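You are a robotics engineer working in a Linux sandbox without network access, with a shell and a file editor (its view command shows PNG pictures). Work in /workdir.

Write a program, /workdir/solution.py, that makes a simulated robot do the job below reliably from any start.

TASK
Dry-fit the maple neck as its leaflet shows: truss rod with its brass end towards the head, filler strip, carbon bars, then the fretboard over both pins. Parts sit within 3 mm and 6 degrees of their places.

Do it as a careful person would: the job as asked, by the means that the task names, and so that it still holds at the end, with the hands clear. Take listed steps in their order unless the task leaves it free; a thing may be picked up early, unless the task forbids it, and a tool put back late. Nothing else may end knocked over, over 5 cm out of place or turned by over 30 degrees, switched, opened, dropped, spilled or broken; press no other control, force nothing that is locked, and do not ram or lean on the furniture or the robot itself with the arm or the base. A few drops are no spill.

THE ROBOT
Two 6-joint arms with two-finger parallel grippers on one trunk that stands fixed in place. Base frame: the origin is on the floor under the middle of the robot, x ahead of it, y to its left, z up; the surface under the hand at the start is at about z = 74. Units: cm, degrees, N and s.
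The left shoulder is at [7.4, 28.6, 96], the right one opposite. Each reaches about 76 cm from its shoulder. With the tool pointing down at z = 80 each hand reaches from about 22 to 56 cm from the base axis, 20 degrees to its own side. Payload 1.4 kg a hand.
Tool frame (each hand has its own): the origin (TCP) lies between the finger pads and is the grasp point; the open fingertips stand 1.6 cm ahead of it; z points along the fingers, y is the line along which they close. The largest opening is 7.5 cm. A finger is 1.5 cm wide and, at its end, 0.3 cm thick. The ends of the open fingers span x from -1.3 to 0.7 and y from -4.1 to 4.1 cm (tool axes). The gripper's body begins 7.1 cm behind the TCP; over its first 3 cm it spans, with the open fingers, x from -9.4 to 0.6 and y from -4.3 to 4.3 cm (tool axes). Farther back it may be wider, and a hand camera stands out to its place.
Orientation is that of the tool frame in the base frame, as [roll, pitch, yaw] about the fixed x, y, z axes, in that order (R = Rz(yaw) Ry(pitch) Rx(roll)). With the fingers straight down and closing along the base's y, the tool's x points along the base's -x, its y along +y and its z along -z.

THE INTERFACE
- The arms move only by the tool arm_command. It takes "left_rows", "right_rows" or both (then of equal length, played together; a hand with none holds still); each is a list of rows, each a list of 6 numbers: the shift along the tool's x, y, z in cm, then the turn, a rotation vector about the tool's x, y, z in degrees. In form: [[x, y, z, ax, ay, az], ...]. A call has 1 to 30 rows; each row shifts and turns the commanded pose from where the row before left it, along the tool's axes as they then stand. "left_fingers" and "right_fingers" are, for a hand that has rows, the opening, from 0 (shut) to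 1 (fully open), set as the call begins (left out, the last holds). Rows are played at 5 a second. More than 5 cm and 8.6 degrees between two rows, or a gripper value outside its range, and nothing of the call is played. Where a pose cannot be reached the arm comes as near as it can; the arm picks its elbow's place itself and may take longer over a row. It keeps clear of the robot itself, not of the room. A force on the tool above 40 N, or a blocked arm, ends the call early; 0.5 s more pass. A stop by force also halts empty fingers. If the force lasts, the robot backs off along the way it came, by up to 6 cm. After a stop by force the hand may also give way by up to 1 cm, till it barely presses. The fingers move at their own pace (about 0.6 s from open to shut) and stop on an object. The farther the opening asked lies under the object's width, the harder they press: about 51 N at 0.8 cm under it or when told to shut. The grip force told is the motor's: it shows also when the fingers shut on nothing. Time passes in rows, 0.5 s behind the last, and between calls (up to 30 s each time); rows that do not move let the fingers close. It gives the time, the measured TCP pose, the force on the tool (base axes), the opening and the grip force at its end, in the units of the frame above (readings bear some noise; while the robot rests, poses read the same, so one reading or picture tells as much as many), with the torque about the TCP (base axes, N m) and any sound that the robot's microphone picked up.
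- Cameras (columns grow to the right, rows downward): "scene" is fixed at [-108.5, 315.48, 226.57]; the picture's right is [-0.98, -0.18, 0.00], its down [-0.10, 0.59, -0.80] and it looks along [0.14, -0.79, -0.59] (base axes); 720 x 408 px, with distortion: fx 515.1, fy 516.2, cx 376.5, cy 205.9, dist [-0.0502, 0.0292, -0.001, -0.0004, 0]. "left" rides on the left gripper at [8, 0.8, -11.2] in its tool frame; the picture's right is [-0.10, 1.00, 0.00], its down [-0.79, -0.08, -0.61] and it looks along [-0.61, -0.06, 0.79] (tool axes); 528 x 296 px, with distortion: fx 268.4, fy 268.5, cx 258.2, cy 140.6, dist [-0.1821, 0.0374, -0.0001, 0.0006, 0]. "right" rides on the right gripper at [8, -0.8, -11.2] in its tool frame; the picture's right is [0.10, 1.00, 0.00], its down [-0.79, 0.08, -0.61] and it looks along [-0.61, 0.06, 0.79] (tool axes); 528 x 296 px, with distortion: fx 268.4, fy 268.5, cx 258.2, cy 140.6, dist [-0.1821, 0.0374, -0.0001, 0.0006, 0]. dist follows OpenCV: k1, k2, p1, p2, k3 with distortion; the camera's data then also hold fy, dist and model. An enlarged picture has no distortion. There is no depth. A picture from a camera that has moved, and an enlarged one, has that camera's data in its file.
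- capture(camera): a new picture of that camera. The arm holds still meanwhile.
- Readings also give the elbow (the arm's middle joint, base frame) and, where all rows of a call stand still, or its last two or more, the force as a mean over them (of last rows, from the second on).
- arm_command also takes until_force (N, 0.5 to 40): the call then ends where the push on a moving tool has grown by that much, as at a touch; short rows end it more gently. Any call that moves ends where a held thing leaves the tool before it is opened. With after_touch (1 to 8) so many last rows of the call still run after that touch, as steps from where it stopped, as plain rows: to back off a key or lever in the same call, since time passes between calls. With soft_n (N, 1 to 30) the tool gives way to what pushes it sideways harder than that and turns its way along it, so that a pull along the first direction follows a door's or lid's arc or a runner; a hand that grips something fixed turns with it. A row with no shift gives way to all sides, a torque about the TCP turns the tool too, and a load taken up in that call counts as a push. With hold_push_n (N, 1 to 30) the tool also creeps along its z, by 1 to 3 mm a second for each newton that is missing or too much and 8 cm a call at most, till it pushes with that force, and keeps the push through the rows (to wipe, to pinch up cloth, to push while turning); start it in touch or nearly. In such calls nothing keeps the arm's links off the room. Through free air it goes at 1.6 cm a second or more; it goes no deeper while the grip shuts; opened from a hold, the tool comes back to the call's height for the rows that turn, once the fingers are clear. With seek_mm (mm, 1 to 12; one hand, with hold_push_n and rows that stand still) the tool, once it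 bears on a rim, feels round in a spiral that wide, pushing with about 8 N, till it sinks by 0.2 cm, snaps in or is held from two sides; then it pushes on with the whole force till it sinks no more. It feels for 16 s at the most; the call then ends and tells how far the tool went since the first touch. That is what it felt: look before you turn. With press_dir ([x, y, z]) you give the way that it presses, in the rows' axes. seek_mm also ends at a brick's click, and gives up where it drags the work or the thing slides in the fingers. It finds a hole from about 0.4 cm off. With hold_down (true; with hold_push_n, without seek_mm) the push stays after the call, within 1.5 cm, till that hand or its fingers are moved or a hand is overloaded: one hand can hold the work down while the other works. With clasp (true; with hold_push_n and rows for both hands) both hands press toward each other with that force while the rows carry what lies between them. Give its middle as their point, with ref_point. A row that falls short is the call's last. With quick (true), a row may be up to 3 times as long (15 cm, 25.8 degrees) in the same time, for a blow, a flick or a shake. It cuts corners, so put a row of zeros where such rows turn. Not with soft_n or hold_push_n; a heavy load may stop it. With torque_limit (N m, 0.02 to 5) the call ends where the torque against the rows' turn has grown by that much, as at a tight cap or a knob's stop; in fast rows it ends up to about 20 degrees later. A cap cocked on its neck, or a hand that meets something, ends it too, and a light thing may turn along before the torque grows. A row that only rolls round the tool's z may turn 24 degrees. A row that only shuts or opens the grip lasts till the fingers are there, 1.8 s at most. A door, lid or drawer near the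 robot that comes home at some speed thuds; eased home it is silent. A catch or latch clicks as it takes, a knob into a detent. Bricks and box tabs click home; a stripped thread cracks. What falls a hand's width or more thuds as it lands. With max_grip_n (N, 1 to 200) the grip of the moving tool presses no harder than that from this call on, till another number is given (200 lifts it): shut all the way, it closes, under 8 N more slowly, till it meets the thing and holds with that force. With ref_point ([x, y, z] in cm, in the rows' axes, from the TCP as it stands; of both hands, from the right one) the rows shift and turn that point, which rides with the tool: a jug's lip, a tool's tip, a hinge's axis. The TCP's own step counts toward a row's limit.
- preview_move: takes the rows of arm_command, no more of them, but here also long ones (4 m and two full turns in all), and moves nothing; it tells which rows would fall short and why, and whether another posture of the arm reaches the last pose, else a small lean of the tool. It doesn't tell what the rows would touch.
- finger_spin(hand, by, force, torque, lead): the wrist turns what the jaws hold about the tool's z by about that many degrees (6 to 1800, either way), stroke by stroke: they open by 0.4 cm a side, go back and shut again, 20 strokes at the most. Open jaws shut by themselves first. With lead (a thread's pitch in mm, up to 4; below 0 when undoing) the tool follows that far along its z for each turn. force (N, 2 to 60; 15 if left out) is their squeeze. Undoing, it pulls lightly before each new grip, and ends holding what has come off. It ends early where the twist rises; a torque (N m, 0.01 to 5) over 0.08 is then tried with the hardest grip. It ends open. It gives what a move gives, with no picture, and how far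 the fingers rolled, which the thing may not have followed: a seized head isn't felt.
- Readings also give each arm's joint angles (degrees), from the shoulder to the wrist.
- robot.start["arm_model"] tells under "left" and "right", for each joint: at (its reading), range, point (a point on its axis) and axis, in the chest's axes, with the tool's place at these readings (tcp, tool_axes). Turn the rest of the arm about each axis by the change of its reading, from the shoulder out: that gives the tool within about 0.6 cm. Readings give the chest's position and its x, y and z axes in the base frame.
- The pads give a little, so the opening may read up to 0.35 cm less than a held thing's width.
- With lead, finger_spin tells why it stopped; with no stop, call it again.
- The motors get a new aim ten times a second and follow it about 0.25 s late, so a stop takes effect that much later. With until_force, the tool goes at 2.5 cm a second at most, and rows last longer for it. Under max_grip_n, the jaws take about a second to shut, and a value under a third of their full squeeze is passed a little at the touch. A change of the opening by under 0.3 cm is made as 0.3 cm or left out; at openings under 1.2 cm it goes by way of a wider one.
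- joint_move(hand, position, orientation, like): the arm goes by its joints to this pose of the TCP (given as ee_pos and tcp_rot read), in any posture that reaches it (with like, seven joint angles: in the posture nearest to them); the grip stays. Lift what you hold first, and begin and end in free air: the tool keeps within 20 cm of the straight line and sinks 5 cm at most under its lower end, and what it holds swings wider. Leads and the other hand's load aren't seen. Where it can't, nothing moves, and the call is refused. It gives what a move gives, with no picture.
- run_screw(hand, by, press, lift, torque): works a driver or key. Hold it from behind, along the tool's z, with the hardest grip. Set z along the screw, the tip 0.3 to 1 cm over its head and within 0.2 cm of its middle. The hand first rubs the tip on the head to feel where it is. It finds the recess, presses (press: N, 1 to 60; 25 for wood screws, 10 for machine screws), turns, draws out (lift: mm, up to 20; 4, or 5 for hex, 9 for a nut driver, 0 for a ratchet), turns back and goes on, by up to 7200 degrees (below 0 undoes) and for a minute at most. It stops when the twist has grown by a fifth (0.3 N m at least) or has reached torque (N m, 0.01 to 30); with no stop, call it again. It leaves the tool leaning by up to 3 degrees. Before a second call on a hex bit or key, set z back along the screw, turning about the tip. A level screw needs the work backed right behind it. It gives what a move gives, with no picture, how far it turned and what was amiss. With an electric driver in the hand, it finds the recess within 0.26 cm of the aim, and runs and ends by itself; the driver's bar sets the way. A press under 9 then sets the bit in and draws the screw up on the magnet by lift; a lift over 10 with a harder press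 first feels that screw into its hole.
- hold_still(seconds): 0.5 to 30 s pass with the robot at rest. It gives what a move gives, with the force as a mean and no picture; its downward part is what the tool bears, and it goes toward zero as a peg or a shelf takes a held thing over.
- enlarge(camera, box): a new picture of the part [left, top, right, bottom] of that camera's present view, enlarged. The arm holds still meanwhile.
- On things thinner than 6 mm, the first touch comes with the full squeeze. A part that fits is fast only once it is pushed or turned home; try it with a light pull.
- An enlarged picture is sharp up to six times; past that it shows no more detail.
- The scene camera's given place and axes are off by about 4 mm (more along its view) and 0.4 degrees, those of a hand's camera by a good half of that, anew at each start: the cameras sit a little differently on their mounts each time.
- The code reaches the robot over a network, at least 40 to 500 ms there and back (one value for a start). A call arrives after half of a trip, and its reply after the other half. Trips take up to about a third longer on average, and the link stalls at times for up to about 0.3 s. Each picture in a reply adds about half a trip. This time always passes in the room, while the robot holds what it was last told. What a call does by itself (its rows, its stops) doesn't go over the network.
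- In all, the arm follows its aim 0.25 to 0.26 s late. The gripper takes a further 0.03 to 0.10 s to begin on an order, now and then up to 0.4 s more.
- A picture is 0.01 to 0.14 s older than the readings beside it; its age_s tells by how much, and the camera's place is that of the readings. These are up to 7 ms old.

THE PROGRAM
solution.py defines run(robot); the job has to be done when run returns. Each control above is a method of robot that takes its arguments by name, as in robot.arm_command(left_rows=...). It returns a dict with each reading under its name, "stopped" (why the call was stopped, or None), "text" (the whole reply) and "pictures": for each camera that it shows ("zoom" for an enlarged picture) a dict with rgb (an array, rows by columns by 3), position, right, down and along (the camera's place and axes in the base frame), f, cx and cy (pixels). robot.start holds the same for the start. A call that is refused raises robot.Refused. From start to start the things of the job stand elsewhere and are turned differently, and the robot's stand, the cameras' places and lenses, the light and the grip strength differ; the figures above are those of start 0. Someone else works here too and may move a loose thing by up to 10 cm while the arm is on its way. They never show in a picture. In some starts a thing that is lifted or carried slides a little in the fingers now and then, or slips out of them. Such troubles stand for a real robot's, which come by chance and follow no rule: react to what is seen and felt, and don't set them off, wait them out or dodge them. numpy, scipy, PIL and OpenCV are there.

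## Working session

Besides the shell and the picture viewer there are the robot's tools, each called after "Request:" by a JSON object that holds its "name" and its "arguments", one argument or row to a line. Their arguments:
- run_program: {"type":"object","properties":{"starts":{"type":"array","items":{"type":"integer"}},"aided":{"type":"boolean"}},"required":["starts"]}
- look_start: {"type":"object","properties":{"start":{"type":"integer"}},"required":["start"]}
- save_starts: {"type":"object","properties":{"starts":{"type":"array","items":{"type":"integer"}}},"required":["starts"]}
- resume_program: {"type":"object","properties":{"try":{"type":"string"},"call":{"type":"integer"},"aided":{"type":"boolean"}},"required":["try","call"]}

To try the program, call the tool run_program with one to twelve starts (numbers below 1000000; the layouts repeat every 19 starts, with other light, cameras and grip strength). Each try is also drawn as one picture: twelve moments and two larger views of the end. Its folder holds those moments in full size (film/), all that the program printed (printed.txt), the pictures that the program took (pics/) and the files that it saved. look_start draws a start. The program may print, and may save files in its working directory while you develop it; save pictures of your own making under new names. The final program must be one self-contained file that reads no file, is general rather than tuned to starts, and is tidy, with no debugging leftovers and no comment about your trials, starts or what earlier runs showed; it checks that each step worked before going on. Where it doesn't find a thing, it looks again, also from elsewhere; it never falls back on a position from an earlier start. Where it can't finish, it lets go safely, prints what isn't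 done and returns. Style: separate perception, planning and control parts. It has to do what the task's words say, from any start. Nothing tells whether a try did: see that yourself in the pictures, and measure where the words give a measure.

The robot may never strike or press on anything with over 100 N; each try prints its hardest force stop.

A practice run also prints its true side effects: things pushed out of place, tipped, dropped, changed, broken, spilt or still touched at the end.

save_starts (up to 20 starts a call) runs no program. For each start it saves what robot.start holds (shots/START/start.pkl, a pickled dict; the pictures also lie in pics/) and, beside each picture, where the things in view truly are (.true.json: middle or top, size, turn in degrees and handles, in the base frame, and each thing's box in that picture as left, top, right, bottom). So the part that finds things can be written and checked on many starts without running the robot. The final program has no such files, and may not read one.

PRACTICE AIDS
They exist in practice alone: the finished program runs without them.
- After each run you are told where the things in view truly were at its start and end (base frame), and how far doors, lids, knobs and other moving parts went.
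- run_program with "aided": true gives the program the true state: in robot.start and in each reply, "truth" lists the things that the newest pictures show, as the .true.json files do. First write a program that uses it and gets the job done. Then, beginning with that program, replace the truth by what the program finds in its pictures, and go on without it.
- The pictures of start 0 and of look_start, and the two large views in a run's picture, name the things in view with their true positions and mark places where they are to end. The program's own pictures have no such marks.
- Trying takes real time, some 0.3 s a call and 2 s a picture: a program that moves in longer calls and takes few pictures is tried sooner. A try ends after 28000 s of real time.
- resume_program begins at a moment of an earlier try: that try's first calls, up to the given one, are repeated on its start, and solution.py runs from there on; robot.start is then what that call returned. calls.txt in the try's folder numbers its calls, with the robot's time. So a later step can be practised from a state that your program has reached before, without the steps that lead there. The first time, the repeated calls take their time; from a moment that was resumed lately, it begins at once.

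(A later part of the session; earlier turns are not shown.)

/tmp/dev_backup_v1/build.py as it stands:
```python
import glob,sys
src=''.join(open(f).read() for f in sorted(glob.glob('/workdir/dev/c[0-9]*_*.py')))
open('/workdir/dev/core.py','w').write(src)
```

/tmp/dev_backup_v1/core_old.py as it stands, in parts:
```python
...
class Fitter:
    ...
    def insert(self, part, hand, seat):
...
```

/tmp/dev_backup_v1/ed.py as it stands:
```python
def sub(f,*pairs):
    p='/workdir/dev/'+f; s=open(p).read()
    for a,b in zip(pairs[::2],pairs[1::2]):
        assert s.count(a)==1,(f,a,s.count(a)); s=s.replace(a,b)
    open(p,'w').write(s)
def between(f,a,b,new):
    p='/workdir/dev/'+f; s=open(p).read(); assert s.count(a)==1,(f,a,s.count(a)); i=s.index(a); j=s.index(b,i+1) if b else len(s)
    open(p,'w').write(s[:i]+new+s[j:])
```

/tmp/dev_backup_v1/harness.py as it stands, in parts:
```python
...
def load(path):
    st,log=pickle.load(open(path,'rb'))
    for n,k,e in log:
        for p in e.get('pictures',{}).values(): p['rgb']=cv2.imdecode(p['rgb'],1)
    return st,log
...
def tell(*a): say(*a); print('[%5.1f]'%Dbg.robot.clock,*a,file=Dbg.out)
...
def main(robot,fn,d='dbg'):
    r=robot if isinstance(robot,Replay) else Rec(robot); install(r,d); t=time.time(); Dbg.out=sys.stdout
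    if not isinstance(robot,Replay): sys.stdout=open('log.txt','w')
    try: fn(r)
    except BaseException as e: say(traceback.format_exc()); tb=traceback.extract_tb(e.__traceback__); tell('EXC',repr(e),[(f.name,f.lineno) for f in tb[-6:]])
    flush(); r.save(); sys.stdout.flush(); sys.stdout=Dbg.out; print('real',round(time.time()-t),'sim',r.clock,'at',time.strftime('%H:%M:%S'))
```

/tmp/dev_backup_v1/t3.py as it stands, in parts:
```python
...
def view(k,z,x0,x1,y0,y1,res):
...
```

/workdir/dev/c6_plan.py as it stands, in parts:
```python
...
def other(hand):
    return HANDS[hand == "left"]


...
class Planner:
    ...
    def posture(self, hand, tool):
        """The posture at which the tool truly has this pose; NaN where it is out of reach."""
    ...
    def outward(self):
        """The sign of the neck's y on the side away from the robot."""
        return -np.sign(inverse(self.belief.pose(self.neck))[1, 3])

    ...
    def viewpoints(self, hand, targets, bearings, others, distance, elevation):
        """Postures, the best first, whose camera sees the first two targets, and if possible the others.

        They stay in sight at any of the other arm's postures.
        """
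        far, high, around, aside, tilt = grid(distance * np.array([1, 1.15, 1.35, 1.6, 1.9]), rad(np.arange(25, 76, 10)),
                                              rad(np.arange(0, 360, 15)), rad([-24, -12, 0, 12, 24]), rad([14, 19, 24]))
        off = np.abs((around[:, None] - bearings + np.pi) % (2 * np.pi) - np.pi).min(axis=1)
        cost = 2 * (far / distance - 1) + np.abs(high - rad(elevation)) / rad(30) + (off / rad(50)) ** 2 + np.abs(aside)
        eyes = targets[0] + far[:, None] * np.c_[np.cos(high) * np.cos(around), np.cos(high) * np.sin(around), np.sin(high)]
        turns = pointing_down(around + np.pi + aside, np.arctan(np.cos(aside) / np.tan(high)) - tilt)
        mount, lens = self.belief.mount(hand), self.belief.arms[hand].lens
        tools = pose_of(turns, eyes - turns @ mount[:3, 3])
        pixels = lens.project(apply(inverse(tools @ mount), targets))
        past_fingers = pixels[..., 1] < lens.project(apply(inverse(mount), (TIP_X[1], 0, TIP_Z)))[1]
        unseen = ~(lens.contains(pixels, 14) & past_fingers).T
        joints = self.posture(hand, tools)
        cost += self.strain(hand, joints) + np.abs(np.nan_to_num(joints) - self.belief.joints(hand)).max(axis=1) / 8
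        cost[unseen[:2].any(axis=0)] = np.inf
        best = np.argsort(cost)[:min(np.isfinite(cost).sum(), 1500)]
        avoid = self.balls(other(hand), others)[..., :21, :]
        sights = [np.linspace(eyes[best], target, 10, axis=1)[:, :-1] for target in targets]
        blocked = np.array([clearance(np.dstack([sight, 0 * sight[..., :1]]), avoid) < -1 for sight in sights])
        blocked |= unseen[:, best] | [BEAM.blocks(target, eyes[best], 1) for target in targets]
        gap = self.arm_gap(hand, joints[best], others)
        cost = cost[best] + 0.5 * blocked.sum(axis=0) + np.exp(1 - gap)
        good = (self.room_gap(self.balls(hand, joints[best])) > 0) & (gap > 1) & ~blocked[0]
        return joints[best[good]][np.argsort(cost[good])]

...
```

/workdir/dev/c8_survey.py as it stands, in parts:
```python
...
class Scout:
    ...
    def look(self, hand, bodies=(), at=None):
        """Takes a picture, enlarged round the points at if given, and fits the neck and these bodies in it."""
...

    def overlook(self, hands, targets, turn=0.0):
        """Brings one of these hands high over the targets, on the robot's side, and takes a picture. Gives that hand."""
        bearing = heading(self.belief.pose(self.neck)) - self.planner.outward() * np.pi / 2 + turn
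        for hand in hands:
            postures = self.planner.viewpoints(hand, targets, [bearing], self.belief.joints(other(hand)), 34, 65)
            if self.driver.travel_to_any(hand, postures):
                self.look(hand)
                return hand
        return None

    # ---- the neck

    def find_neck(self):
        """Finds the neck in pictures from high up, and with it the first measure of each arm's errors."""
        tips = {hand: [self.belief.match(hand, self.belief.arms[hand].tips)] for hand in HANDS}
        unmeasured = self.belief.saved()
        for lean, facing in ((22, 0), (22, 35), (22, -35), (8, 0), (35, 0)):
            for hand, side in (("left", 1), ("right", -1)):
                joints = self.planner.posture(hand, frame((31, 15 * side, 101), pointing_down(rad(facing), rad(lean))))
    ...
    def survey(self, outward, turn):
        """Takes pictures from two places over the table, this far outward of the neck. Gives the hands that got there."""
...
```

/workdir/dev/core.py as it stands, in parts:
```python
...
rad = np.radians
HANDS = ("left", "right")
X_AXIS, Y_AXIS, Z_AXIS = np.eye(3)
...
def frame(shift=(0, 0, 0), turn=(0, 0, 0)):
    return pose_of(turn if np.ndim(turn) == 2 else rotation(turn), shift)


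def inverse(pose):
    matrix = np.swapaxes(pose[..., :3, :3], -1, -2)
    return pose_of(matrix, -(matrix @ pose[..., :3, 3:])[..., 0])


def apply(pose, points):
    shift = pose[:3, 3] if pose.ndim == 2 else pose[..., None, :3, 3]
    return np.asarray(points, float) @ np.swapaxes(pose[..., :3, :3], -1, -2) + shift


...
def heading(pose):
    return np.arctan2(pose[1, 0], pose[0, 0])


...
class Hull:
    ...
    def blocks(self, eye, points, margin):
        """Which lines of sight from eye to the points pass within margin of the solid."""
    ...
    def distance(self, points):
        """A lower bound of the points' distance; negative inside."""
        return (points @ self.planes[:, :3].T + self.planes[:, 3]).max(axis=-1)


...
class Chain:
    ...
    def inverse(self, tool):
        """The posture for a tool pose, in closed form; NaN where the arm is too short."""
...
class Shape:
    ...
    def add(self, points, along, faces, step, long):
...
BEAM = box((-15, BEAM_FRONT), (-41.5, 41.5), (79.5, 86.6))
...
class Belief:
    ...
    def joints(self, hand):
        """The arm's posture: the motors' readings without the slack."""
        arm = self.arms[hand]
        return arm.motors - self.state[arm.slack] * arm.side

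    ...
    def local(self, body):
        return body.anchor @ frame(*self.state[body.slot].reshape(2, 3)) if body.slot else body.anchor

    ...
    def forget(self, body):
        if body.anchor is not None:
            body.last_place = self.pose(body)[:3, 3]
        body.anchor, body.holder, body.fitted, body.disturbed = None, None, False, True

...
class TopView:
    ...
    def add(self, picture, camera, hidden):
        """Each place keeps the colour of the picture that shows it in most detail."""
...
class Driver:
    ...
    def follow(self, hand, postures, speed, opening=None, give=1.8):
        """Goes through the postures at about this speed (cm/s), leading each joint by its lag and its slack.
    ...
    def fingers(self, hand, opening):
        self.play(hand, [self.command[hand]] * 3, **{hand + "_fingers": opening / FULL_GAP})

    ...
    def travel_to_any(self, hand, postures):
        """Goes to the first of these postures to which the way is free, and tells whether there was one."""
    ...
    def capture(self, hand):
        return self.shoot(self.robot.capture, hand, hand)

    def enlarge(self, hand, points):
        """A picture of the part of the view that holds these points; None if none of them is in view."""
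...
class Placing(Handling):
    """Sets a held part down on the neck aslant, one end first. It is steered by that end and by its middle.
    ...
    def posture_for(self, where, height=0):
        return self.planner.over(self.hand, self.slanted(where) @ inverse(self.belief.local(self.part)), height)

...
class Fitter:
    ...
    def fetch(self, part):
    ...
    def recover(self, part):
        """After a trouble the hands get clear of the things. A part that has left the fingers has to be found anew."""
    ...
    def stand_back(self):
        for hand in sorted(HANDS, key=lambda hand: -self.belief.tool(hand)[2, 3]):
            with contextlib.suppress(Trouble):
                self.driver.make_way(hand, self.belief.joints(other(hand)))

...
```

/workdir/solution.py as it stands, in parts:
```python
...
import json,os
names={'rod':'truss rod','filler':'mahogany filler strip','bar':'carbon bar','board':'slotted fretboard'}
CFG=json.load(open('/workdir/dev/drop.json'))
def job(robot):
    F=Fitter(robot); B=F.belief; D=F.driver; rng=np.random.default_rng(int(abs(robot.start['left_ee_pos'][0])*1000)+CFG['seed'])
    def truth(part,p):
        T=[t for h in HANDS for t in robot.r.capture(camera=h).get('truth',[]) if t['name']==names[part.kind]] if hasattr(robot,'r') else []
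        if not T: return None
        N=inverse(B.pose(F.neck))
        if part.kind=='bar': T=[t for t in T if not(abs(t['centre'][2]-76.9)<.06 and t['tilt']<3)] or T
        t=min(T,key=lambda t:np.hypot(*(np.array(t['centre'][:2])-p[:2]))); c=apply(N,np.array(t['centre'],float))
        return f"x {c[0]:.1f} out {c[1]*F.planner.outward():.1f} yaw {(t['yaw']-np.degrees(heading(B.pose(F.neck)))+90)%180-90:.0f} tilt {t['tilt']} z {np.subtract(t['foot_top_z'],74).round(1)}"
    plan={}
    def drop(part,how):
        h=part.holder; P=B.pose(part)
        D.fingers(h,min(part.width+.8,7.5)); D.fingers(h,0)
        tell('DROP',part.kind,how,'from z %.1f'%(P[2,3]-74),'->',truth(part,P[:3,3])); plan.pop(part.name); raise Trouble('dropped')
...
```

```bash
cd /workdir/dev; df -h /tmp /workdir | head -3; PYTHONPATH=.:$PYTHONPATH python3 - <<'E'
from ed import *
sub('c6_plan.py','''        blocked |= unseen[:, best] | [BEAM.blocks(target, eyes[best], 1) for target in targets]
''','''        blocked |= unseen[:, best] | [BEAM.blocks(target, eyes[best], 1) for target in targets]
        wood, to_neck = self.neck.shape.solids[0], inverse(self.belief.pose(self.neck))
        blocked |= [wood.blocks(target, apply(to_neck, eyes[best]), 0) & (wood.distance(target) > 0.1)
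                    for target in apply(to_neck, targets)]
''')
between('c8_survey.py','    def overlook(','    # ---- the neck','''    def view(self, hands, targets, bearings, distance, elevation):
        """Brings one of these hands to where it sees the targets from such a side, and takes a picture. Gives that hand."""
        for hand in hands:
            postures = self.planner.viewpoints(hand, targets, bearings, self.belief.joints(other(hand)), distance, elevation)
            if self.driver.travel_to_any(hand, postures):
                self.look(hand)
                return hand
        return None

    def overlook(self, hands, targets, turn=0.0):
        """A view from high up on the robot's side."""
        return self.view(hands, targets, [heading(self.belief.pose(self.neck)) - self.planner.outward() * np.pi / 2 + turn], 34, 65)

''')
E
cd /workdir; python3 dev/build.py; mkdir -p /tmp/ds; cat > dev/sol_data.py <<'E'
import sys; sys.path.insert(0,'/workdir/dev')
from harness import *
import json,os,copy
names={'rod':'truss rod','filler':'mahogany filler strip','bar':'carbon bar','board':'slotted fretboard'}
CFG=json.load(open('/workdir/dev/drop.json'))
def snap(B,h):
    P={k:B.arms[k].picture for k in HANDS}; L={k:B.arms[k].lens for k in HANDS}; S=[b.shape for b in B.bodies]
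    for k in HANDS: B.arms[k].picture=B.arms[k].lens=None
    for b in B.bodies: b.shape=None
    b2=copy.deepcopy(B)
    for k in HANDS: B.arms[k].picture,B.arms[k].lens=P[k],L[k]
    for b,s in zip(B.bodies,S): b.shape=s
    p=copy.copy(P[h]); p.rgb=p.rgb.astype(np.float16); return (h,p,b2)
def job(robot):
    F=Fitter(robot); B=F.belief; D=F.driver; S=F.scout; tag=int(abs(robot.start['left_ee_pos'][0])*1000)+CFG['seed']; rng=np.random.default_rng(tag)
    F.scout.find_neck()
    for k in (0,1,2,3,4):
        part=F.parts[k]
        try:
            F.fetch(part); h=part.holder; pl=Placing(S,part); goal=pl.posture_for((0,0,1,0,1),3)
            f=rng.uniform(.15,1.0) if k<4 else rng.uniform(.2,.8); D.follow(h,[B.joints(h)+f*(goal-B.joints(h))],14)
            if rng.random()<.5:
                a=rad(rng.uniform(-35,35)); q=F.planner.posture(h,B.pose(part)@frame(turn=a*X_AXIS)@inverse(B.local(part)))
                if not np.isnan(q).any(): D.follow(h,[q],10)
            D.fingers(h,min(part.width+.8,7.5)); D.fingers(h,0)
        except Trouble as e: tell('T',e)
        F.recover(part); B.forget(part); F.stand_back()
        if part.last_place is None: continue
        first=np.clip(F.planner.outward()*apply(inverse(B.pose(F.neck)),part.last_place)[1],-18,11)
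        S.survey(first,0); d=dict(kind=part.kind,k=k,last=part.last_place,survey=[snap(B,h) for h in HANDS],shots=[])
        T=[t for h in HANDS for t in robot.r.capture(camera=h).get('truth',[]) if t['name']==names[part.kind]]
        if not T: continue
        t=min(T,key=lambda t:np.hypot(*(np.array(t['centre'][:2])-part.last_place[:2]))); d['truth']=t
        N=B.pose(F.neck); c=apply(inverse(N),np.array(t['centre'],float)); d['neck']=N
        tell(part.kind,f"x {c[0]:.1f} out {c[1]*F.planner.outward():.1f} yaw {(t['yaw']-np.degrees(heading(N))+90)%180-90:.0f} tilt {t['tilt']} z {np.subtract(t['foot_top_z'],74).round(1)}")
        pose=frame(np.add(t['centre'],rng.normal(0,(.4,.4,0))),rad(t['yaw']+rng.normal(0,.5))*Z_AXIS); d['pose']=pose
        hands=sorted(HANDS,key=lambda h:np.linalg.norm(B.arms[h].chain.points[0]-pose[:3,3]))
        F.stand_back()
        for bearings,elevation in (((90,-90),35),((90,-90),70),((0,180),55)):
            try: h=S.view(hands,apply(pose,[(x,0,.3) for x in (0,9,-9,14,-14)]),heading(pose)+rad(bearings),27,elevation)
            except Trouble as e: tell('T',e); continue
            if h is None: continue
            row=[snap(B,h)]
            for x in (-9,9):
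                w=2.5+part.width/2
                if D.enlarge(h,apply(pose,[(x+dx,y,0) for dx in (-4,0,4) for y in (-w,w)])) is not None: row.append(snap(B,h))
                else: row.append(None)
            d['shots'].append(row)
        pickle.dump(d,open(f'/tmp/ds/{tag}_{k}.pkl','wb')); F.stand_back()
def run(robot): main(robot,job)
E
cp dev/sol_data.py solution.py
```

```text
Filesystem      Size  Used Avail Use% Mounted on
/dev/vda        252G   15G   67G  18% /
/dev/vda        252G   15G   67G  18% /
```

Request:
{"name": "run_program", "arguments": {
  "starts": [0,1,2,3,4,5,6,8,10,11,12,14],
  "aided": true
}}

```text
start 0: the program ran to its end; ended at 390 s after 287 calls; force stops 0; side effects: none; picture: runs/049_start0/film.png
truly, at the start (base frame, cm): truss rod middle [30.7, -10.5, 75.7], turned -96.0 degrees; mahogany filler strip middle [24.7, -9.8, 75.5], turned -96.0 degrees; carbon bar middle [27.7, -10.3, 75.7], turned -96.0 degrees; carbon bar middle [33.6, -11.7, 75.7], turned -96.0 degrees; slotted fretboard middle [56.1, 0.8, 75.5], turned -87.0 degrees; strip rest middle [29.2, -10.0, 74.7], turned -96.0 degrees; tuner bushing middle [26.5, 35.5, 75.6], turned -5.0 degrees; fretboard rest middle [56.1, 0.8, 74.6], turned -87.0 degrees; tuner bushing middle [26.5, 38.7, 75.6], turned -22.0 degrees; tuner bushing middle [26.5, 41.9, 75.6], turned -39.0 degrees; bushing block middle [26.5, 43.5, 74.8], turned -90.0 degrees; slotted bone nut middle [31.8, 43.5, 74.5], turned -86.0 degrees
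truly, at the end (base frame, cm): truss rod middle [36.4, -6.7, 74.5], turned -95.0 degrees; mahogany filler strip middle [30.3, -6.3, 75.6], turned -99.0 degrees; carbon bar middle [35.7, -7.3, 74.5], turned -95.0 degrees; carbon bar middle [33.3, -11.7, 75.7], turned -95.0 degrees; slotted fretboard middle [52.0, 0.7, 75.4], turned -90.0 degrees; bushing block middle [26.5, 43.5, 74.8], turned -90.0 degrees; strip rest middle [28.9, -10.0, 74.7], turned -96.0 degrees; fretboard rest middle [56.1, 0.7, 74.6], turned -87.0 degrees; gold tuner middle [28.6, 64.4, 76.0], turned -95.0 degrees
[ 56.0] rod x 8.0 out -8.5 yaw -8 tilt 0 z [0.  0.9]
[113.3] T the right arm did not finish a move: stopped in row 6 (right hand): the held thing left the tool; the commanded pose is now the measured one
[132.1] filler x 7.3 out -14.6 yaw -12 tilt 45 z [1.2 2. ]
[210.2] bar x 8.6 out -9.3 yaw -7 tilt 0 z [0.  0.9]
[258.5] T the second carbon bar is not in the fingers
[276.0] bar x 8.6 out -9.2 yaw -7 tilt 0 z [0.  0.9]
[365.3] board x 1.2 out 7.4 yaw -2 tilt 24 z [-0.3  3. ]
real 554 sim 390.1 at 09:58:33

start 1: the program ran to its end; ended at 534 s after 302 calls; force stops 0; side effects: none; picture: runs/049_start1/film.png
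truly, at the start (base frame, cm): truss rod middle [31.2, -19.8, 75.7], turned -137.0 degrees; mahogany filler strip middle [27.1, -15.4, 75.5], turned -137.0 degrees; carbon bar middle [29.1, -17.7, 75.7], turned -137.0 degrees; carbon bar middle [32.6, -22.6, 75.7], turned -137.0 degrees; slotted fretboard middle [44.4, -41.7, 75.5], turned -135.0 degrees; fretboard rest middle [44.4, -41.7, 74.6], turned -135.0 degrees; strip rest middle [30.4, -18.5, 74.7], turned -137.0 degrees; neck leaflet middle [57.5, -50.6, 87.3], turned -134.0 degrees; tuner bushing middle [50.9, 6.4, 75.6], turned -50.0 degrees; tuner bushing middle [53.2, 8.6, 75.6], turned -67.0 degrees; tuner bushing middle [55.4, 10.9, 75.6], turned -84.0 degrees; bushing block middle [56.6, 12.0, 74.8], turned -135.0 degrees; tuner bushing middle [57.7, 13.2, 75.6], turned -101.0 degrees; slotted bone nut middle [60.3, 8.3, 74.5], turned -131.0 degrees; tuner bushing middle [60.0, 15.4, 75.6], turned -118.0 degrees
truly, at the end (base frame, cm): truss rod middle [37.2, -31.4, 77.9], turned -135.0 degrees; mahogany filler strip middle [37.8, -28.9, 77.7], turned -135.0 degrees; carbon bar middle [36.4, -28.0, 76.3], turned -133.0 degrees; carbon bar middle [35.4, -26.0, 74.5], turned -136.0 degrees; slotted fretboard middle [44.2, -36.1, 74.3], turned -136.0 degrees; strip rest middle [30.3, -18.4, 74.7], turned -136.0 degrees; fretboard rest middle [45.9, -43.3, 74.6], turned -136.0 degrees; tuner bushing middle [50.9, 6.4, 75.6], turned -50.0 degrees; neck leaflet middle [57.5, -50.6, 87.3], turned -134.0 degrees; tuner bushing middle [53.2, 8.6, 75.6], turned -67.0 degrees; tuner bushing middle [55.4, 10.9, 75.6], turned -84.0 degrees; tuner bushing middle [57.7, 13.2, 75.6], turned -101.0 degrees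; bushing block middle [56.6, 12.0, 74.8], turned -135.0 degrees; tuner bushing middle [60.0, 15.4, 75.6], turned -118.0 degrees; tuner bushing middle [62.2, 17.7, 75.6], turned -135.0 degrees
[ 92.8] rod x 0.0 out -0.3 yaw 1 tilt 0 z [3.4 4.3]
[206.5] filler x -2.3 out -1.8 yaw 1 tilt 0 z [3.4 4. ]
[304.2] bar x -2.6 out -5.6 yaw 0 tilt 0 z [0.  0.9]
[420.3] bar x -2.0 out -3.5 yaw 3 tilt 90 z [2.1 2.6]
[487.3] T the right arm did not finish a move: stopped in row 5 (right hand): the held thing left the tool; the commanded pose is now the measured one
[506.8] board x -1.9 out 7.8 yaw 0 tilt 0 z [0.  0.7]
real 692 sim 533.5 at 10:00:17

start 2: the program ran to its end; ended at 448 s after 304 calls; force stops 0; side effects: none; picture: runs/049_start2/film.png
truly, at the start (base frame, cm): truss rod middle [35.5, -12.4, 75.7], turned -91.0 degrees; mahogany filler strip middle [29.5, -12.2, 75.5], turned -91.0 degrees; carbon bar middle [32.5, -12.4, 75.7], turned -91.0 degrees; carbon bar middle [38.5, -13.2, 75.7], turned -91.0 degrees; slotted fretboard middle [59.7, -13.9, 75.5], turned -92.0 degrees; strip rest middle [34.0, -12.0, 74.7], turned -91.0 degrees; tuner bushing middle [31.5, 25.5, 75.6], turned -5.0 degrees; tuner bushing middle [31.5, 28.7, 75.6], turned -22.0 degrees; tuner bushing middle [31.5, 31.9, 75.6], turned -39.0 degrees; bushing block middle [31.5, 33.5, 74.8], turned -90.0 degrees; fretboard rest middle [59.7, -13.9, 74.6], turned -92.0 degrees; tuner bushing middle [31.5, 35.1, 75.6], turned -56.0 degrees; slotted bone nut middle [36.8, 33.5, 74.5], turned -86.0 degrees; tuner bushing middle [31.5, 38.3, 75.6], turned -73.0 degrees
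truly, at the end (base frame, cm): truss rod middle [45.2, -11.3, 76.6], turned -91.0 degrees; mahogany filler strip middle [40.8, -9.5, 74.3], turned -91.0 degrees; carbon bar middle [45.9, -10.0, 77.1], turned -90.0 degrees; carbon bar middle [42.0, -12.5, 74.2], turned -91.0 degrees; slotted fretboard middle [57.4, -12.9, 76.0], turned -98.0 degrees; bushing block middle [31.5, 33.5, 74.8], turned -90.0 degrees; strip rest middle [34.0, -12.0, 74.7], turned -91.0 degrees; gold tuner middle [33.6, 48.5, 76.0], turned -90.0 degrees; gold tuner middle [33.6, 54.4, 76.0], turned -95.0 degrees; gold tuner middle [33.7, 59.8, 76.0], turned -78.0 degrees; fretboard rest middle [59.7, -13.9, 74.6], turned -92.0 degrees; gold tuner middle [33.6, 65.8, 76.0], turned -87.0 degrees
[ 64.5] rod x 0.7 out -4.2 yaw -0 tilt 0 z [2.1 3. ]
[146.7] filler x -1.2 out -8.6 yaw -0 tilt 90 z [0.  0.6]
[231.6] bar x -0.7 out -3.4 yaw 1 tilt 24 z [2.1 4.1]
[315.4] bar x 1.9 out -7.3 yaw -0 tilt 90 z [0.  0.5]
[423.4] board x 1.9 out 8.0 yaw -7 tilt 2 z [0.8 3.1]
real 614 sim 447.4 at 09:59:30

start 3: the program ran to its end; ended at 389 s after 299 calls; force stops 0; side effects: none; picture: runs/049_start3/film.png
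truly, at the start (base frame, cm): truss rod middle [34.9, -8.9, 75.7], turned -95.0 degrees; mahogany filler strip middle [29.0, -8.3, 75.5], turned -95.0 degrees; carbon bar middle [32.0, -8.7, 75.7], turned -95.0 degrees; carbon bar middle [37.8, -10.1, 75.7], turned -95.0 degrees; slotted fretboard middle [59.4, -8.1, 75.5], turned -90.0 degrees; strip rest middle [33.5, -8.4, 74.7], turned -95.0 degrees; tuner bushing middle [31.5, 30.5, 75.6], turned -5.0 degrees; tuner bushing middle [31.5, 33.7, 75.6], turned -22.0 degrees; tuner bushing middle [31.5, 36.9, 75.6], turned -39.0 degrees; fretboard rest middle [59.4, -8.1, 74.6], turned -90.0 degrees; bushing block middle [31.5, 38.5, 74.8], turned -90.0 degrees; tuner bushing middle [31.5, 40.1, 75.6], turned -56.0 degrees; slotted bone nut middle [36.8, 38.5, 74.5], turned -86.0 degrees; tuner bushing middle [31.5, 43.3, 75.6], turned -73.0 degrees
truly, at the end (base frame, cm): truss rod middle [34.5, -9.2, 75.7], turned -96.0 degrees; mahogany filler strip middle [42.6, -4.4, 74.3], turned -90.0 degrees; carbon bar middle [36.1, -6.4, 75.7], turned -96.0 degrees; carbon bar middle [44.7, -6.4, 76.6], turned -92.0 degrees; slotted fretboard middle [53.8, -6.0, 76.8], turned -92.0 degrees; bushing block middle [31.5, 38.5, 74.8], turned -90.0 degrees; strip rest middle [33.2, -8.4, 74.7], turned -96.0 degrees; fretboard rest middle [59.3, -8.1, 74.6], turned -90.0 degrees
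[ 36.1] T the right arm did not finish a move: stopped in row 10 (right hand): the held thing left the tool; the commanded pose is now the measured one
[ 51.5] rod x 4.9 out -15.2 yaw -7 tilt 22 z [1.1 2.3]
[119.8] filler x 0.2 out -7.1 yaw -1 tilt 0 z [0.  0.6]
[189.2] bar x 2.2 out -13.6 yaw -7 tilt 180 z [1.2 2.1]
[260.5] bar x 2.3 out -5.1 yaw -3 tilt 0 z [2.1 3. ]
[368.7] board x 2.1 out 3.8 yaw -3 tilt 24 z [1.  4.6]
real 574 sim 388.8 at 09:58:20

start 4: the program ran to its end; ended at 400 s after 280 calls; force stops 0; side effects: none; picture: runs/049_start4/film.png
truly, at the start (base frame, cm): truss rod middle [39.5, -3.1, 75.7], turned -40.0 degrees; mahogany filler strip middle [35.6, -7.7, 75.5], turned -40.0 degrees; carbon bar middle [37.6, -5.5, 75.7], turned -40.0 degrees; carbon bar middle [42.0, -1.4, 75.7], turned -40.0 degrees; slotted fretboard middle [46.4, 25.9, 75.5], turned -48.0 degrees; strip rest middle [38.2, -4.1, 74.7], turned -40.0 degrees; fretboard rest middle [46.4, 25.9, 74.6], turned -48.0 degrees; neck leaflet middle [61.3, 33.3, 87.3], turned -44.0 degrees
truly, at the end (base frame, cm): truss rod middle [40.2, 7.8, 76.0], turned -41.0 degrees; mahogany filler strip middle [37.9, 5.8, 74.3], turned -43.0 degrees; carbon bar middle [37.8, 6.6, 76.3], turned -27.0 degrees; carbon bar middle [38.9, 7.5, 77.2], turned -52.0 degrees; slotted fretboard middle [45.8, 24.4, 75.2], turned -45.0 degrees; fretboard rest middle [48.3, 27.8, 74.6], turned -44.0 degrees; strip rest middle [38.2, -4.0, 74.7], turned -40.0 degrees; neck leaflet middle [61.3, 33.3, 87.3], turned -44.0 degrees; bushing block middle [-5.0, 35.4, 74.8], turned -45.0 degrees
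[ 64.8] rod x 8.4 out -4.3 yaw 4 tilt 6 z [0.  4.1]
[146.6] filler x 8.2 out -7.3 yaw 2 tilt 0 z [0.  0.6]
[226.1] bar x 7.5 out -6.6 yaw 19 tilt 98 z [0.  4.7]
[302.5] bar x 7.8 out -5.4 yaw -7 tilt 7 z [1.2 5.2]
[375.8] board x 0.9 out 11.5 yaw -0 tilt 159 z [-0.2  2.7]
real 576 sim 399.5 at 09:58:21

start 5: the program ran to its end; ended at 439 s after 310 calls; force stops 0; side effects: none; picture: runs/049_start5/film.png
truly, at the start (base frame, cm): truss rod middle [40.7, -17.2, 75.7], turned -83.0 degrees; mahogany filler strip middle [34.7, -17.9, 75.5], turned -83.0 degrees; carbon bar middle [37.7, -17.6, 75.7], turned -83.0 degrees; carbon bar middle [43.8, -17.6, 75.7], turned -83.0 degrees; slotted fretboard middle [65.0, -15.0, 75.5], turned -91.0 degrees; strip rest middle [39.2, -17.0, 74.7], turned -83.0 degrees; tuner bushing middle [36.5, 25.5, 75.6], turned -5.0 degrees; tuner bushing middle [36.5, 28.7, 75.6], turned -22.0 degrees; tuner bushing middle [36.5, 31.9, 75.6], turned -39.0 degrees; fretboard rest middle [65.0, -15.0, 74.6], turned -91.0 degrees; bushing block middle [36.5, 33.5, 74.8], turned -90.0 degrees; tuner bushing middle [36.5, 35.1, 75.6], turned -56.0 degrees; slotted bone nut middle [41.8, 33.5, 74.5], turned -86.0 degrees
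truly, at the end (base frame, cm): truss rod middle [45.8, -16.0, 74.5], turned -85.0 degrees; mahogany filler strip middle [41.5, -16.1, 75.6], turned -84.0 degrees; carbon bar middle [42.4, -16.4, 75.6], turned -84.0 degrees; carbon bar middle [53.9, -10.4, 76.3], turned -90.0 degrees; slotted fretboard middle [60.6, -12.2, 76.0], turned -89.0 degrees; bushing block middle [36.5, 33.5, 74.8], turned -90.0 degrees; strip rest middle [39.1, -17.0, 74.7], turned -83.0 degrees
[ 65.0] rod x 5.6 out -9.1 yaw 5 tilt 0 z [0.  0.9]
[146.2] filler x 5.7 out -13.7 yaw 6 tilt 0 z [1.5 2.1]
[219.3] bar x 0.0 out -1.0 yaw 0 tilt 0 z [1.8 2.8]
[301.5] bar x 6.1 out -12.4 yaw 6 tilt 74 z [1.1 2.1]
[415.7] board x 1.8 out 5.5 yaw 1 tilt 12 z [1.1 3. ]
real 610 sim 439.2 at 09:59:29

start 6: the program ran to its end; ended at 415 s after 291 calls; force stops 0; side effects: none; picture: runs/049_start6/film.png
truly, at the start (base frame, cm): truss rod middle [41.4, 0.8, 75.7], turned -40.0 degrees; mahogany filler strip middle [37.6, -3.8, 75.5], turned -40.0 degrees; carbon bar middle [39.6, -1.5, 75.7], turned -40.0 degrees; carbon bar middle [44.0, 2.6, 75.7], turned -40.0 degrees; slotted fretboard middle [53.3, 23.5, 75.5], turned -45.0 degrees; fretboard rest middle [53.3, 23.5, 74.6], turned -45.0 degrees; strip rest middle [40.2, -0.1, 74.7], turned -40.0 degrees; neck leaflet middle [61.7, 38.8, 87.3], turned -46.0 degrees; bushing block middle [2.1, 35.4, 74.8], turned -45.0 degrees
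truly, at the end (base frame, cm): truss rod middle [43.2, 9.4, 74.4], turned -43.0 degrees; mahogany filler strip middle [42.8, 6.5, 74.3], turned -42.0 degrees; carbon bar middle [41.7, 8.7, 74.2], turned -42.0 degrees; carbon bar middle [45.8, 8.7, 74.7], turned -45.0 degrees; slotted fretboard middle [50.6, 21.3, 76.0], turned -45.0 degrees; bushing block middle [2.1, 35.4, 74.8], turned -45.0 degrees; fretboard rest middle [53.3, 23.5, 74.6], turned -45.0 degrees; strip rest middle [40.2, -0.1, 74.7], turned -40.0 degrees; neck leaflet middle [61.7, 38.8, 87.3], turned -46.0 degrees
[ 73.0] rod x 2.8 out -6.3 yaw 5 tilt 90 z [-0.1  0.9]
[153.5] filler x 4.6 out -8.4 yaw 6 tilt 0 z [0.  0.6]
[231.5] bar x 5.1 out -5.3 yaw 2 tilt 83 z [0.  1.5]
[306.8] bar x 5.1 out -5.3 yaw 2 tilt 90 z [0.  1.4]
[389.9] board x -0.7 out 6.9 yaw 2 tilt 11 z [1.2 2.9]
real 572 sim 414.8 at 09:59:27

start 8: the program ran to its end; ended at 419 s after 295 calls; force stops 0; side effects: none; picture: runs/049_start8/film.png
truly, at the start (base frame, cm): truss rod middle [41.7, -13.0, 75.7], turned -93.0 degrees; mahogany filler strip middle [35.7, -12.6, 75.5], turned -93.0 degrees; carbon bar middle [38.7, -12.9, 75.7], turned -93.0 degrees; carbon bar middle [44.7, -14.0, 75.7], turned -93.0 degrees; slotted fretboard middle [65.1, -10.8, 75.5], turned -88.0 degrees; strip rest middle [40.2, -12.5, 74.7], turned -93.0 degrees; tuner bushing middle [36.5, 35.5, 75.6], turned -5.0 degrees; fretboard rest middle [65.1, -10.8, 74.6], turned -88.0 degrees; tuner bushing middle [36.5, 38.7, 75.6], turned -22.0 degrees
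truly, at the end (base frame, cm): truss rod middle [53.2, -2.4, 77.9], turned -90.0 degrees; carbon bar middle [47.1, -6.1, 74.2], turned -89.0 degrees; carbon bar middle [48.3, -2.8, 74.5], turned -89.0 degrees; slotted fretboard middle [59.9, -7.3, 76.3], turned -92.0 degrees; bushing block middle [36.5, 43.5, 74.8], turned -90.0 degrees; strip rest middle [39.4, -12.6, 74.7], turned -92.0 degrees; gold tuner middle [38.6, 58.5, 76.0], turned -90.0 degrees; gold tuner middle [38.6, 64.4, 76.0], turned -95.0 degrees
[ 61.1] rod x 2.9 out -0.5 yaw -1 tilt 0 z [3.4 4.3]
[135.0] filler x 0.4 out 0.3 yaw -1 tilt 0 z [1.8 2.4]
[211.8] bar x 6.4 out -6.1 yaw 2 tilt 90 z [0.  0.5]
[285.4] bar x 3.2 out -5.4 yaw 1 tilt 180 z [0.  0.9]
[396.1] board x 7.6 out 6.1 yaw -2 tilt 7 z [0.7 3.9]
real 585 sim 419.0 at 09:59:41

start 10: the program ran to its end; ended at 495 s after 284 calls; force stops 0; side effects: none; picture: runs/049_start10/film.png
truly, at the start (base frame, cm): truss rod middle [31.8, -23.0, 75.7], turned -95.0 degrees; mahogany filler strip middle [25.8, -22.5, 75.5], turned -95.0 degrees; carbon bar middle [28.8, -22.9, 75.7], turned -95.0 degrees; carbon bar middle [34.7, -24.1, 75.7], turned -95.0 degrees; slotted fretboard middle [56.1, -12.9, 75.5], turned -88.0 degrees; strip rest middle [30.3, -22.6, 74.7], turned -95.0 degrees; tuner bushing middle [26.5, 20.5, 75.6], turned -5.0 degrees; tuner bushing middle [26.5, 23.7, 75.6], turned -22.0 degrees; tuner bushing middle [26.5, 26.9, 75.6], turned -39.0 degrees; fretboard rest middle [56.1, -12.9, 74.6], turned -88.0 degrees; bushing block middle [26.5, 28.5, 74.8], turned -90.0 degrees; slotted bone nut middle [31.8, 28.5, 74.5], turned -86.0 degrees; tuner bushing middle [26.5, 30.1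, 75.6], turned -56.0 degrees; tuner bushing middle [26.5, 33.3, 75.6], turned -73.0 degrees
truly, at the end (base frame, cm): truss rod middle [37.5, -20.4, 74.4], turned -92.0 degrees; mahogany filler strip middle [38.6, -18.1, 74.6], turned -90.0 degrees; carbon bar middle [37.3, -17.4, 75.1], turned -90.0 degrees; carbon bar middle [39.6, -18.4, 76.0], turned -90.0 degrees; slotted fretboard middle [50.0, -14.9, 75.6], turned -89.0 degrees; bushing block middle [26.5, 28.5, 74.8], turned -90.0 degrees; strip rest middle [30.1, -22.6, 74.7], turned -94.0 degrees; neck rest middle [54.0, 47.7, 75.0], turned -90.0 degrees; fretted mahogany neck middle [54.0, 48.5, 77.3], turned -90.0 degrees; fretboard rest middle [56.2, -12.9, 74.6], turned -88.0 degrees
[ 82.3] rod x 5.9 out -6.4 yaw -3 tilt 90 z [-0.1  0.9]
[182.1] filler x 3.7 out -5.3 yaw -3 tilt 90 z [0.  2.8]
[275.6] bar x 3.9 out -4.3 yaw 0 tilt 90 z [1.3 2.8]
[372.4] bar x 2.8 out -6.6 yaw -1 tilt 0 z [0.6 1.7]
[468.3] board x 0.5 out 6.0 yaw -0 tilt 32 z [-0.4  3.7]
real 628 sim 495.0 at 09:59:14

start 11: the program ran to its end; ended at 414 s after 293 calls; force stops 0; side effects: none; picture: runs/049_start11/film.png
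truly, at the start (base frame, cm): truss rod middle [35.1, 2.3, 75.7], turned -91.0 degrees; mahogany filler strip middle [29.1, 2.4, 75.5], turned -91.0 degrees; carbon bar middle [32.1, 2.3, 75.7], turned -91.0 degrees; carbon bar middle [38.1, 1.4, 75.7], turned -91.0 degrees; slotted fretboard middle [60.6, -7.2, 75.5], turned -88.0 degrees; strip rest middle [33.6, 2.7, 74.7], turned -91.0 degrees; tuner bushing middle [31.5, 35.5, 75.6], turned -5.0 degrees; fretboard rest middle [60.6, -7.2, 74.6], turned -88.0 degrees; tuner bushing middle [31.5, 38.7, 75.6], turned -22.0 degrees; tuner bushing middle [31.5, 41.9, 75.6], turned -39.0 degrees; bushing block middle [31.5, 43.5, 74.8], turned -90.0 degrees; tuner bushing middle [31.5, 45.1, 75.6], turned -56.0 degrees
truly, at the end (base frame, cm): truss rod middle [42.0, 1.5, 74.5], turned -90.0 degrees; mahogany filler strip middle [35.2, 0.8, 75.5], turned -94.0 degrees; carbon bar middle [40.2, -0.5, 74.2], turned -90.0 degrees; carbon bar middle [43.6, 0.2, 74.5], turned -90.0 degrees; slotted fretboard middle [54.6, -4.5, 76.5], turned -91.0 degrees; bushing block middle [31.5, 43.5, 74.8], turned -90.0 degrees; strip rest middle [33.1, 2.6, 74.7], turned -91.0 degrees; gold tuner middle [33.6, 58.5, 76.0], turned -90.0 degrees; gold tuner middle [33.6, 64.4, 76.0], turned -95.0 degrees; fretboard rest middle [60.5, -7.2, 74.6], turned -88.0 degrees
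[ 62.7] rod x -0.6 out -6.2 yaw -2 tilt 0 z [0.  0.9]
[136.7] filler x -0.1 out -12.9 yaw -6 tilt 0 z [1.2 1.8]
[213.0] bar x 1.3 out -8.1 yaw -1 tilt 90 z [0.  0.5]
[285.1] bar x 0.6 out -4.6 yaw -1 tilt 0 z [0.  0.9]
[392.1] board x 5.6 out 6.1 yaw -2 tilt 16 z [0.9 4. ]
real 579 sim 414.4 at 09:58:58

start 12: the program ran to its end; ended at 413 s after 287 calls; force stops 0; side effects: none; picture: runs/049_start12/film.png
truly, at the start (base frame, cm): truss rod middle [30.3, -17.3, 75.7], turned -91.0 degrees; mahogany filler strip middle [24.3, -17.1, 75.5], turned -91.0 degrees; carbon bar middle [27.3, -17.3, 75.7], turned -91.0 degrees; carbon bar middle [33.3, -18.2, 75.7], turned -91.0 degrees; slotted fretboard middle [55.8, -10.9, 75.5], turned -89.0 degrees; strip rest middle [28.8, -16.9, 74.7], turned -91.0 degrees; tuner bushing middle [26.5, 25.5, 75.6], turned -5.0 degrees; tuner bushing middle [26.5, 28.7, 75.6], turned -22.0 degrees; tuner bushing middle [26.5, 31.9, 75.6], turned -39.0 degrees; bushing block middle [26.5, 33.5, 74.8], turned -90.0 degrees; fretboard rest middle [55.8, -10.9, 74.6], turned -89.0 degrees; slotted bone nut middle [31.8, 33.5, 74.5], turned -86.0 degrees; tuner bushing middle [26.5, 35.1, 75.6], turned -56.0 degrees; tuner bushing middle [26.5, 38.3, 75.6], turned -73.0 degrees
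truly, at the end (base frame, cm): truss rod middle [35.9, -14.8, 74.4], turned -89.0 degrees; mahogany filler strip middle [35.6, -12.1, 75.0], turned -91.0 degrees; carbon bar middle [42.6, -10.4, 77.4], turned -90.0 degrees; carbon bar middle [40.1, -11.4, 76.6], turned -89.0 degrees; slotted fretboard middle [50.9, -10.6, 75.6], turned -88.0 degrees; bushing block middle [26.5, 33.5, 74.8], turned -90.0 degrees; strip rest middle [28.9, -16.9, 74.7], turned -91.0 degrees; fretboard rest middle [56.5, -10.9, 74.6], turned -87.0 degrees; neck rest middle [54.0, 52.6, 75.0], turned -90.0 degrees; fretted mahogany neck middle [54.0, 53.4, 77.3], turned -90.0 degrees
[ 66.5] rod x 5.1 out -7.7 yaw 1 tilt 90 z [-0.1  0.9]
[151.1] filler x 2.1 out -7.9 yaw -1 tilt 0 z [0.6 1.3]
[231.7] bar x 0.4 out -0.9 yaw 0 tilt 2 z [2.4 4.4]
[308.8] bar x 1.4 out -3.4 yaw 1 tilt 0 z [2.1 3. ]
[390.2] board x 0.6 out 7.4 yaw 2 tilt 10 z [0.  3.2]
real 573 sim 412.7 at 09:59:29

start 14: the program ran to its end; ended at 387 s after 288 calls; force stops 0; side effects: none; picture: runs/049_start14/film.png
truly, at the start (base frame, cm): truss rod middle [30.5, -7.9, 75.7], turned -97.0 degrees; mahogany filler strip middle [24.6, -7.1, 75.5], turned -97.0 degrees; carbon bar middle [27.6, -7.6, 75.7], turned -97.0 degrees; carbon bar middle [33.4, -9.2, 75.7], turned -97.0 degrees; slotted fretboard middle [56.1, -4.4, 75.5], turned -90.0 degrees; strip rest middle [29.1, -7.4, 74.7], turned -97.0 degrees; fretboard rest middle [56.1, -4.4, 74.6], turned -90.0 degrees; slotted bone nut middle [31.8, 38.5, 74.5], turned -86.0 degrees; bushing block middle [26.5, 38.5, 74.8], turned -90.0 degrees; neck leaflet middle [72.3, -11.2, 87.3], turned -92.0 degrees
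truly, at the end (base frame, cm): truss rod middle [32.3, -6.9, 75.5], turned -97.0 degrees; mahogany filler strip middle [30.6, -7.9, 75.8], turned -95.0 degrees; carbon bar middle [42.7, -4.3, 77.9], turned -91.0 degrees; carbon bar middle [33.6, -9.2, 75.7], turned -97.0 degrees; slotted fretboard middle [50.4, -4.5, 75.5], turned -89.0 degrees; bushing block middle [26.5, 38.5, 74.8], turned -90.0 degrees; strip rest middle [29.1, -7.4, 74.7], turned -97.0 degrees; gold tuner middle [28.6, 59.4, 76.0], turned -95.0 degrees; fretboard rest middle [56.2, -4.4, 74.6], turned -90.0 degrees; gold tuner middle [28.7, 64.8, 76.0], turned -78.0 degrees
[ 65.4] rod x 1.3 out -11.2 yaw -6 tilt 90 z [1.1 1.9]
[138.4] filler x 2.4 out -12.8 yaw -3 tilt 0 z [1.5 2.1]
[223.2] bar x -1.7 out -0.8 yaw 1 tilt 0 z [3.4 4.3]
[286.7] T the second carbon bar was not found
[363.5] board x -1.5 out 6.9 yaw 3 tilt 29 z [-0.3  3.4]
real 565 sim 386.5 at 09:59:20
```

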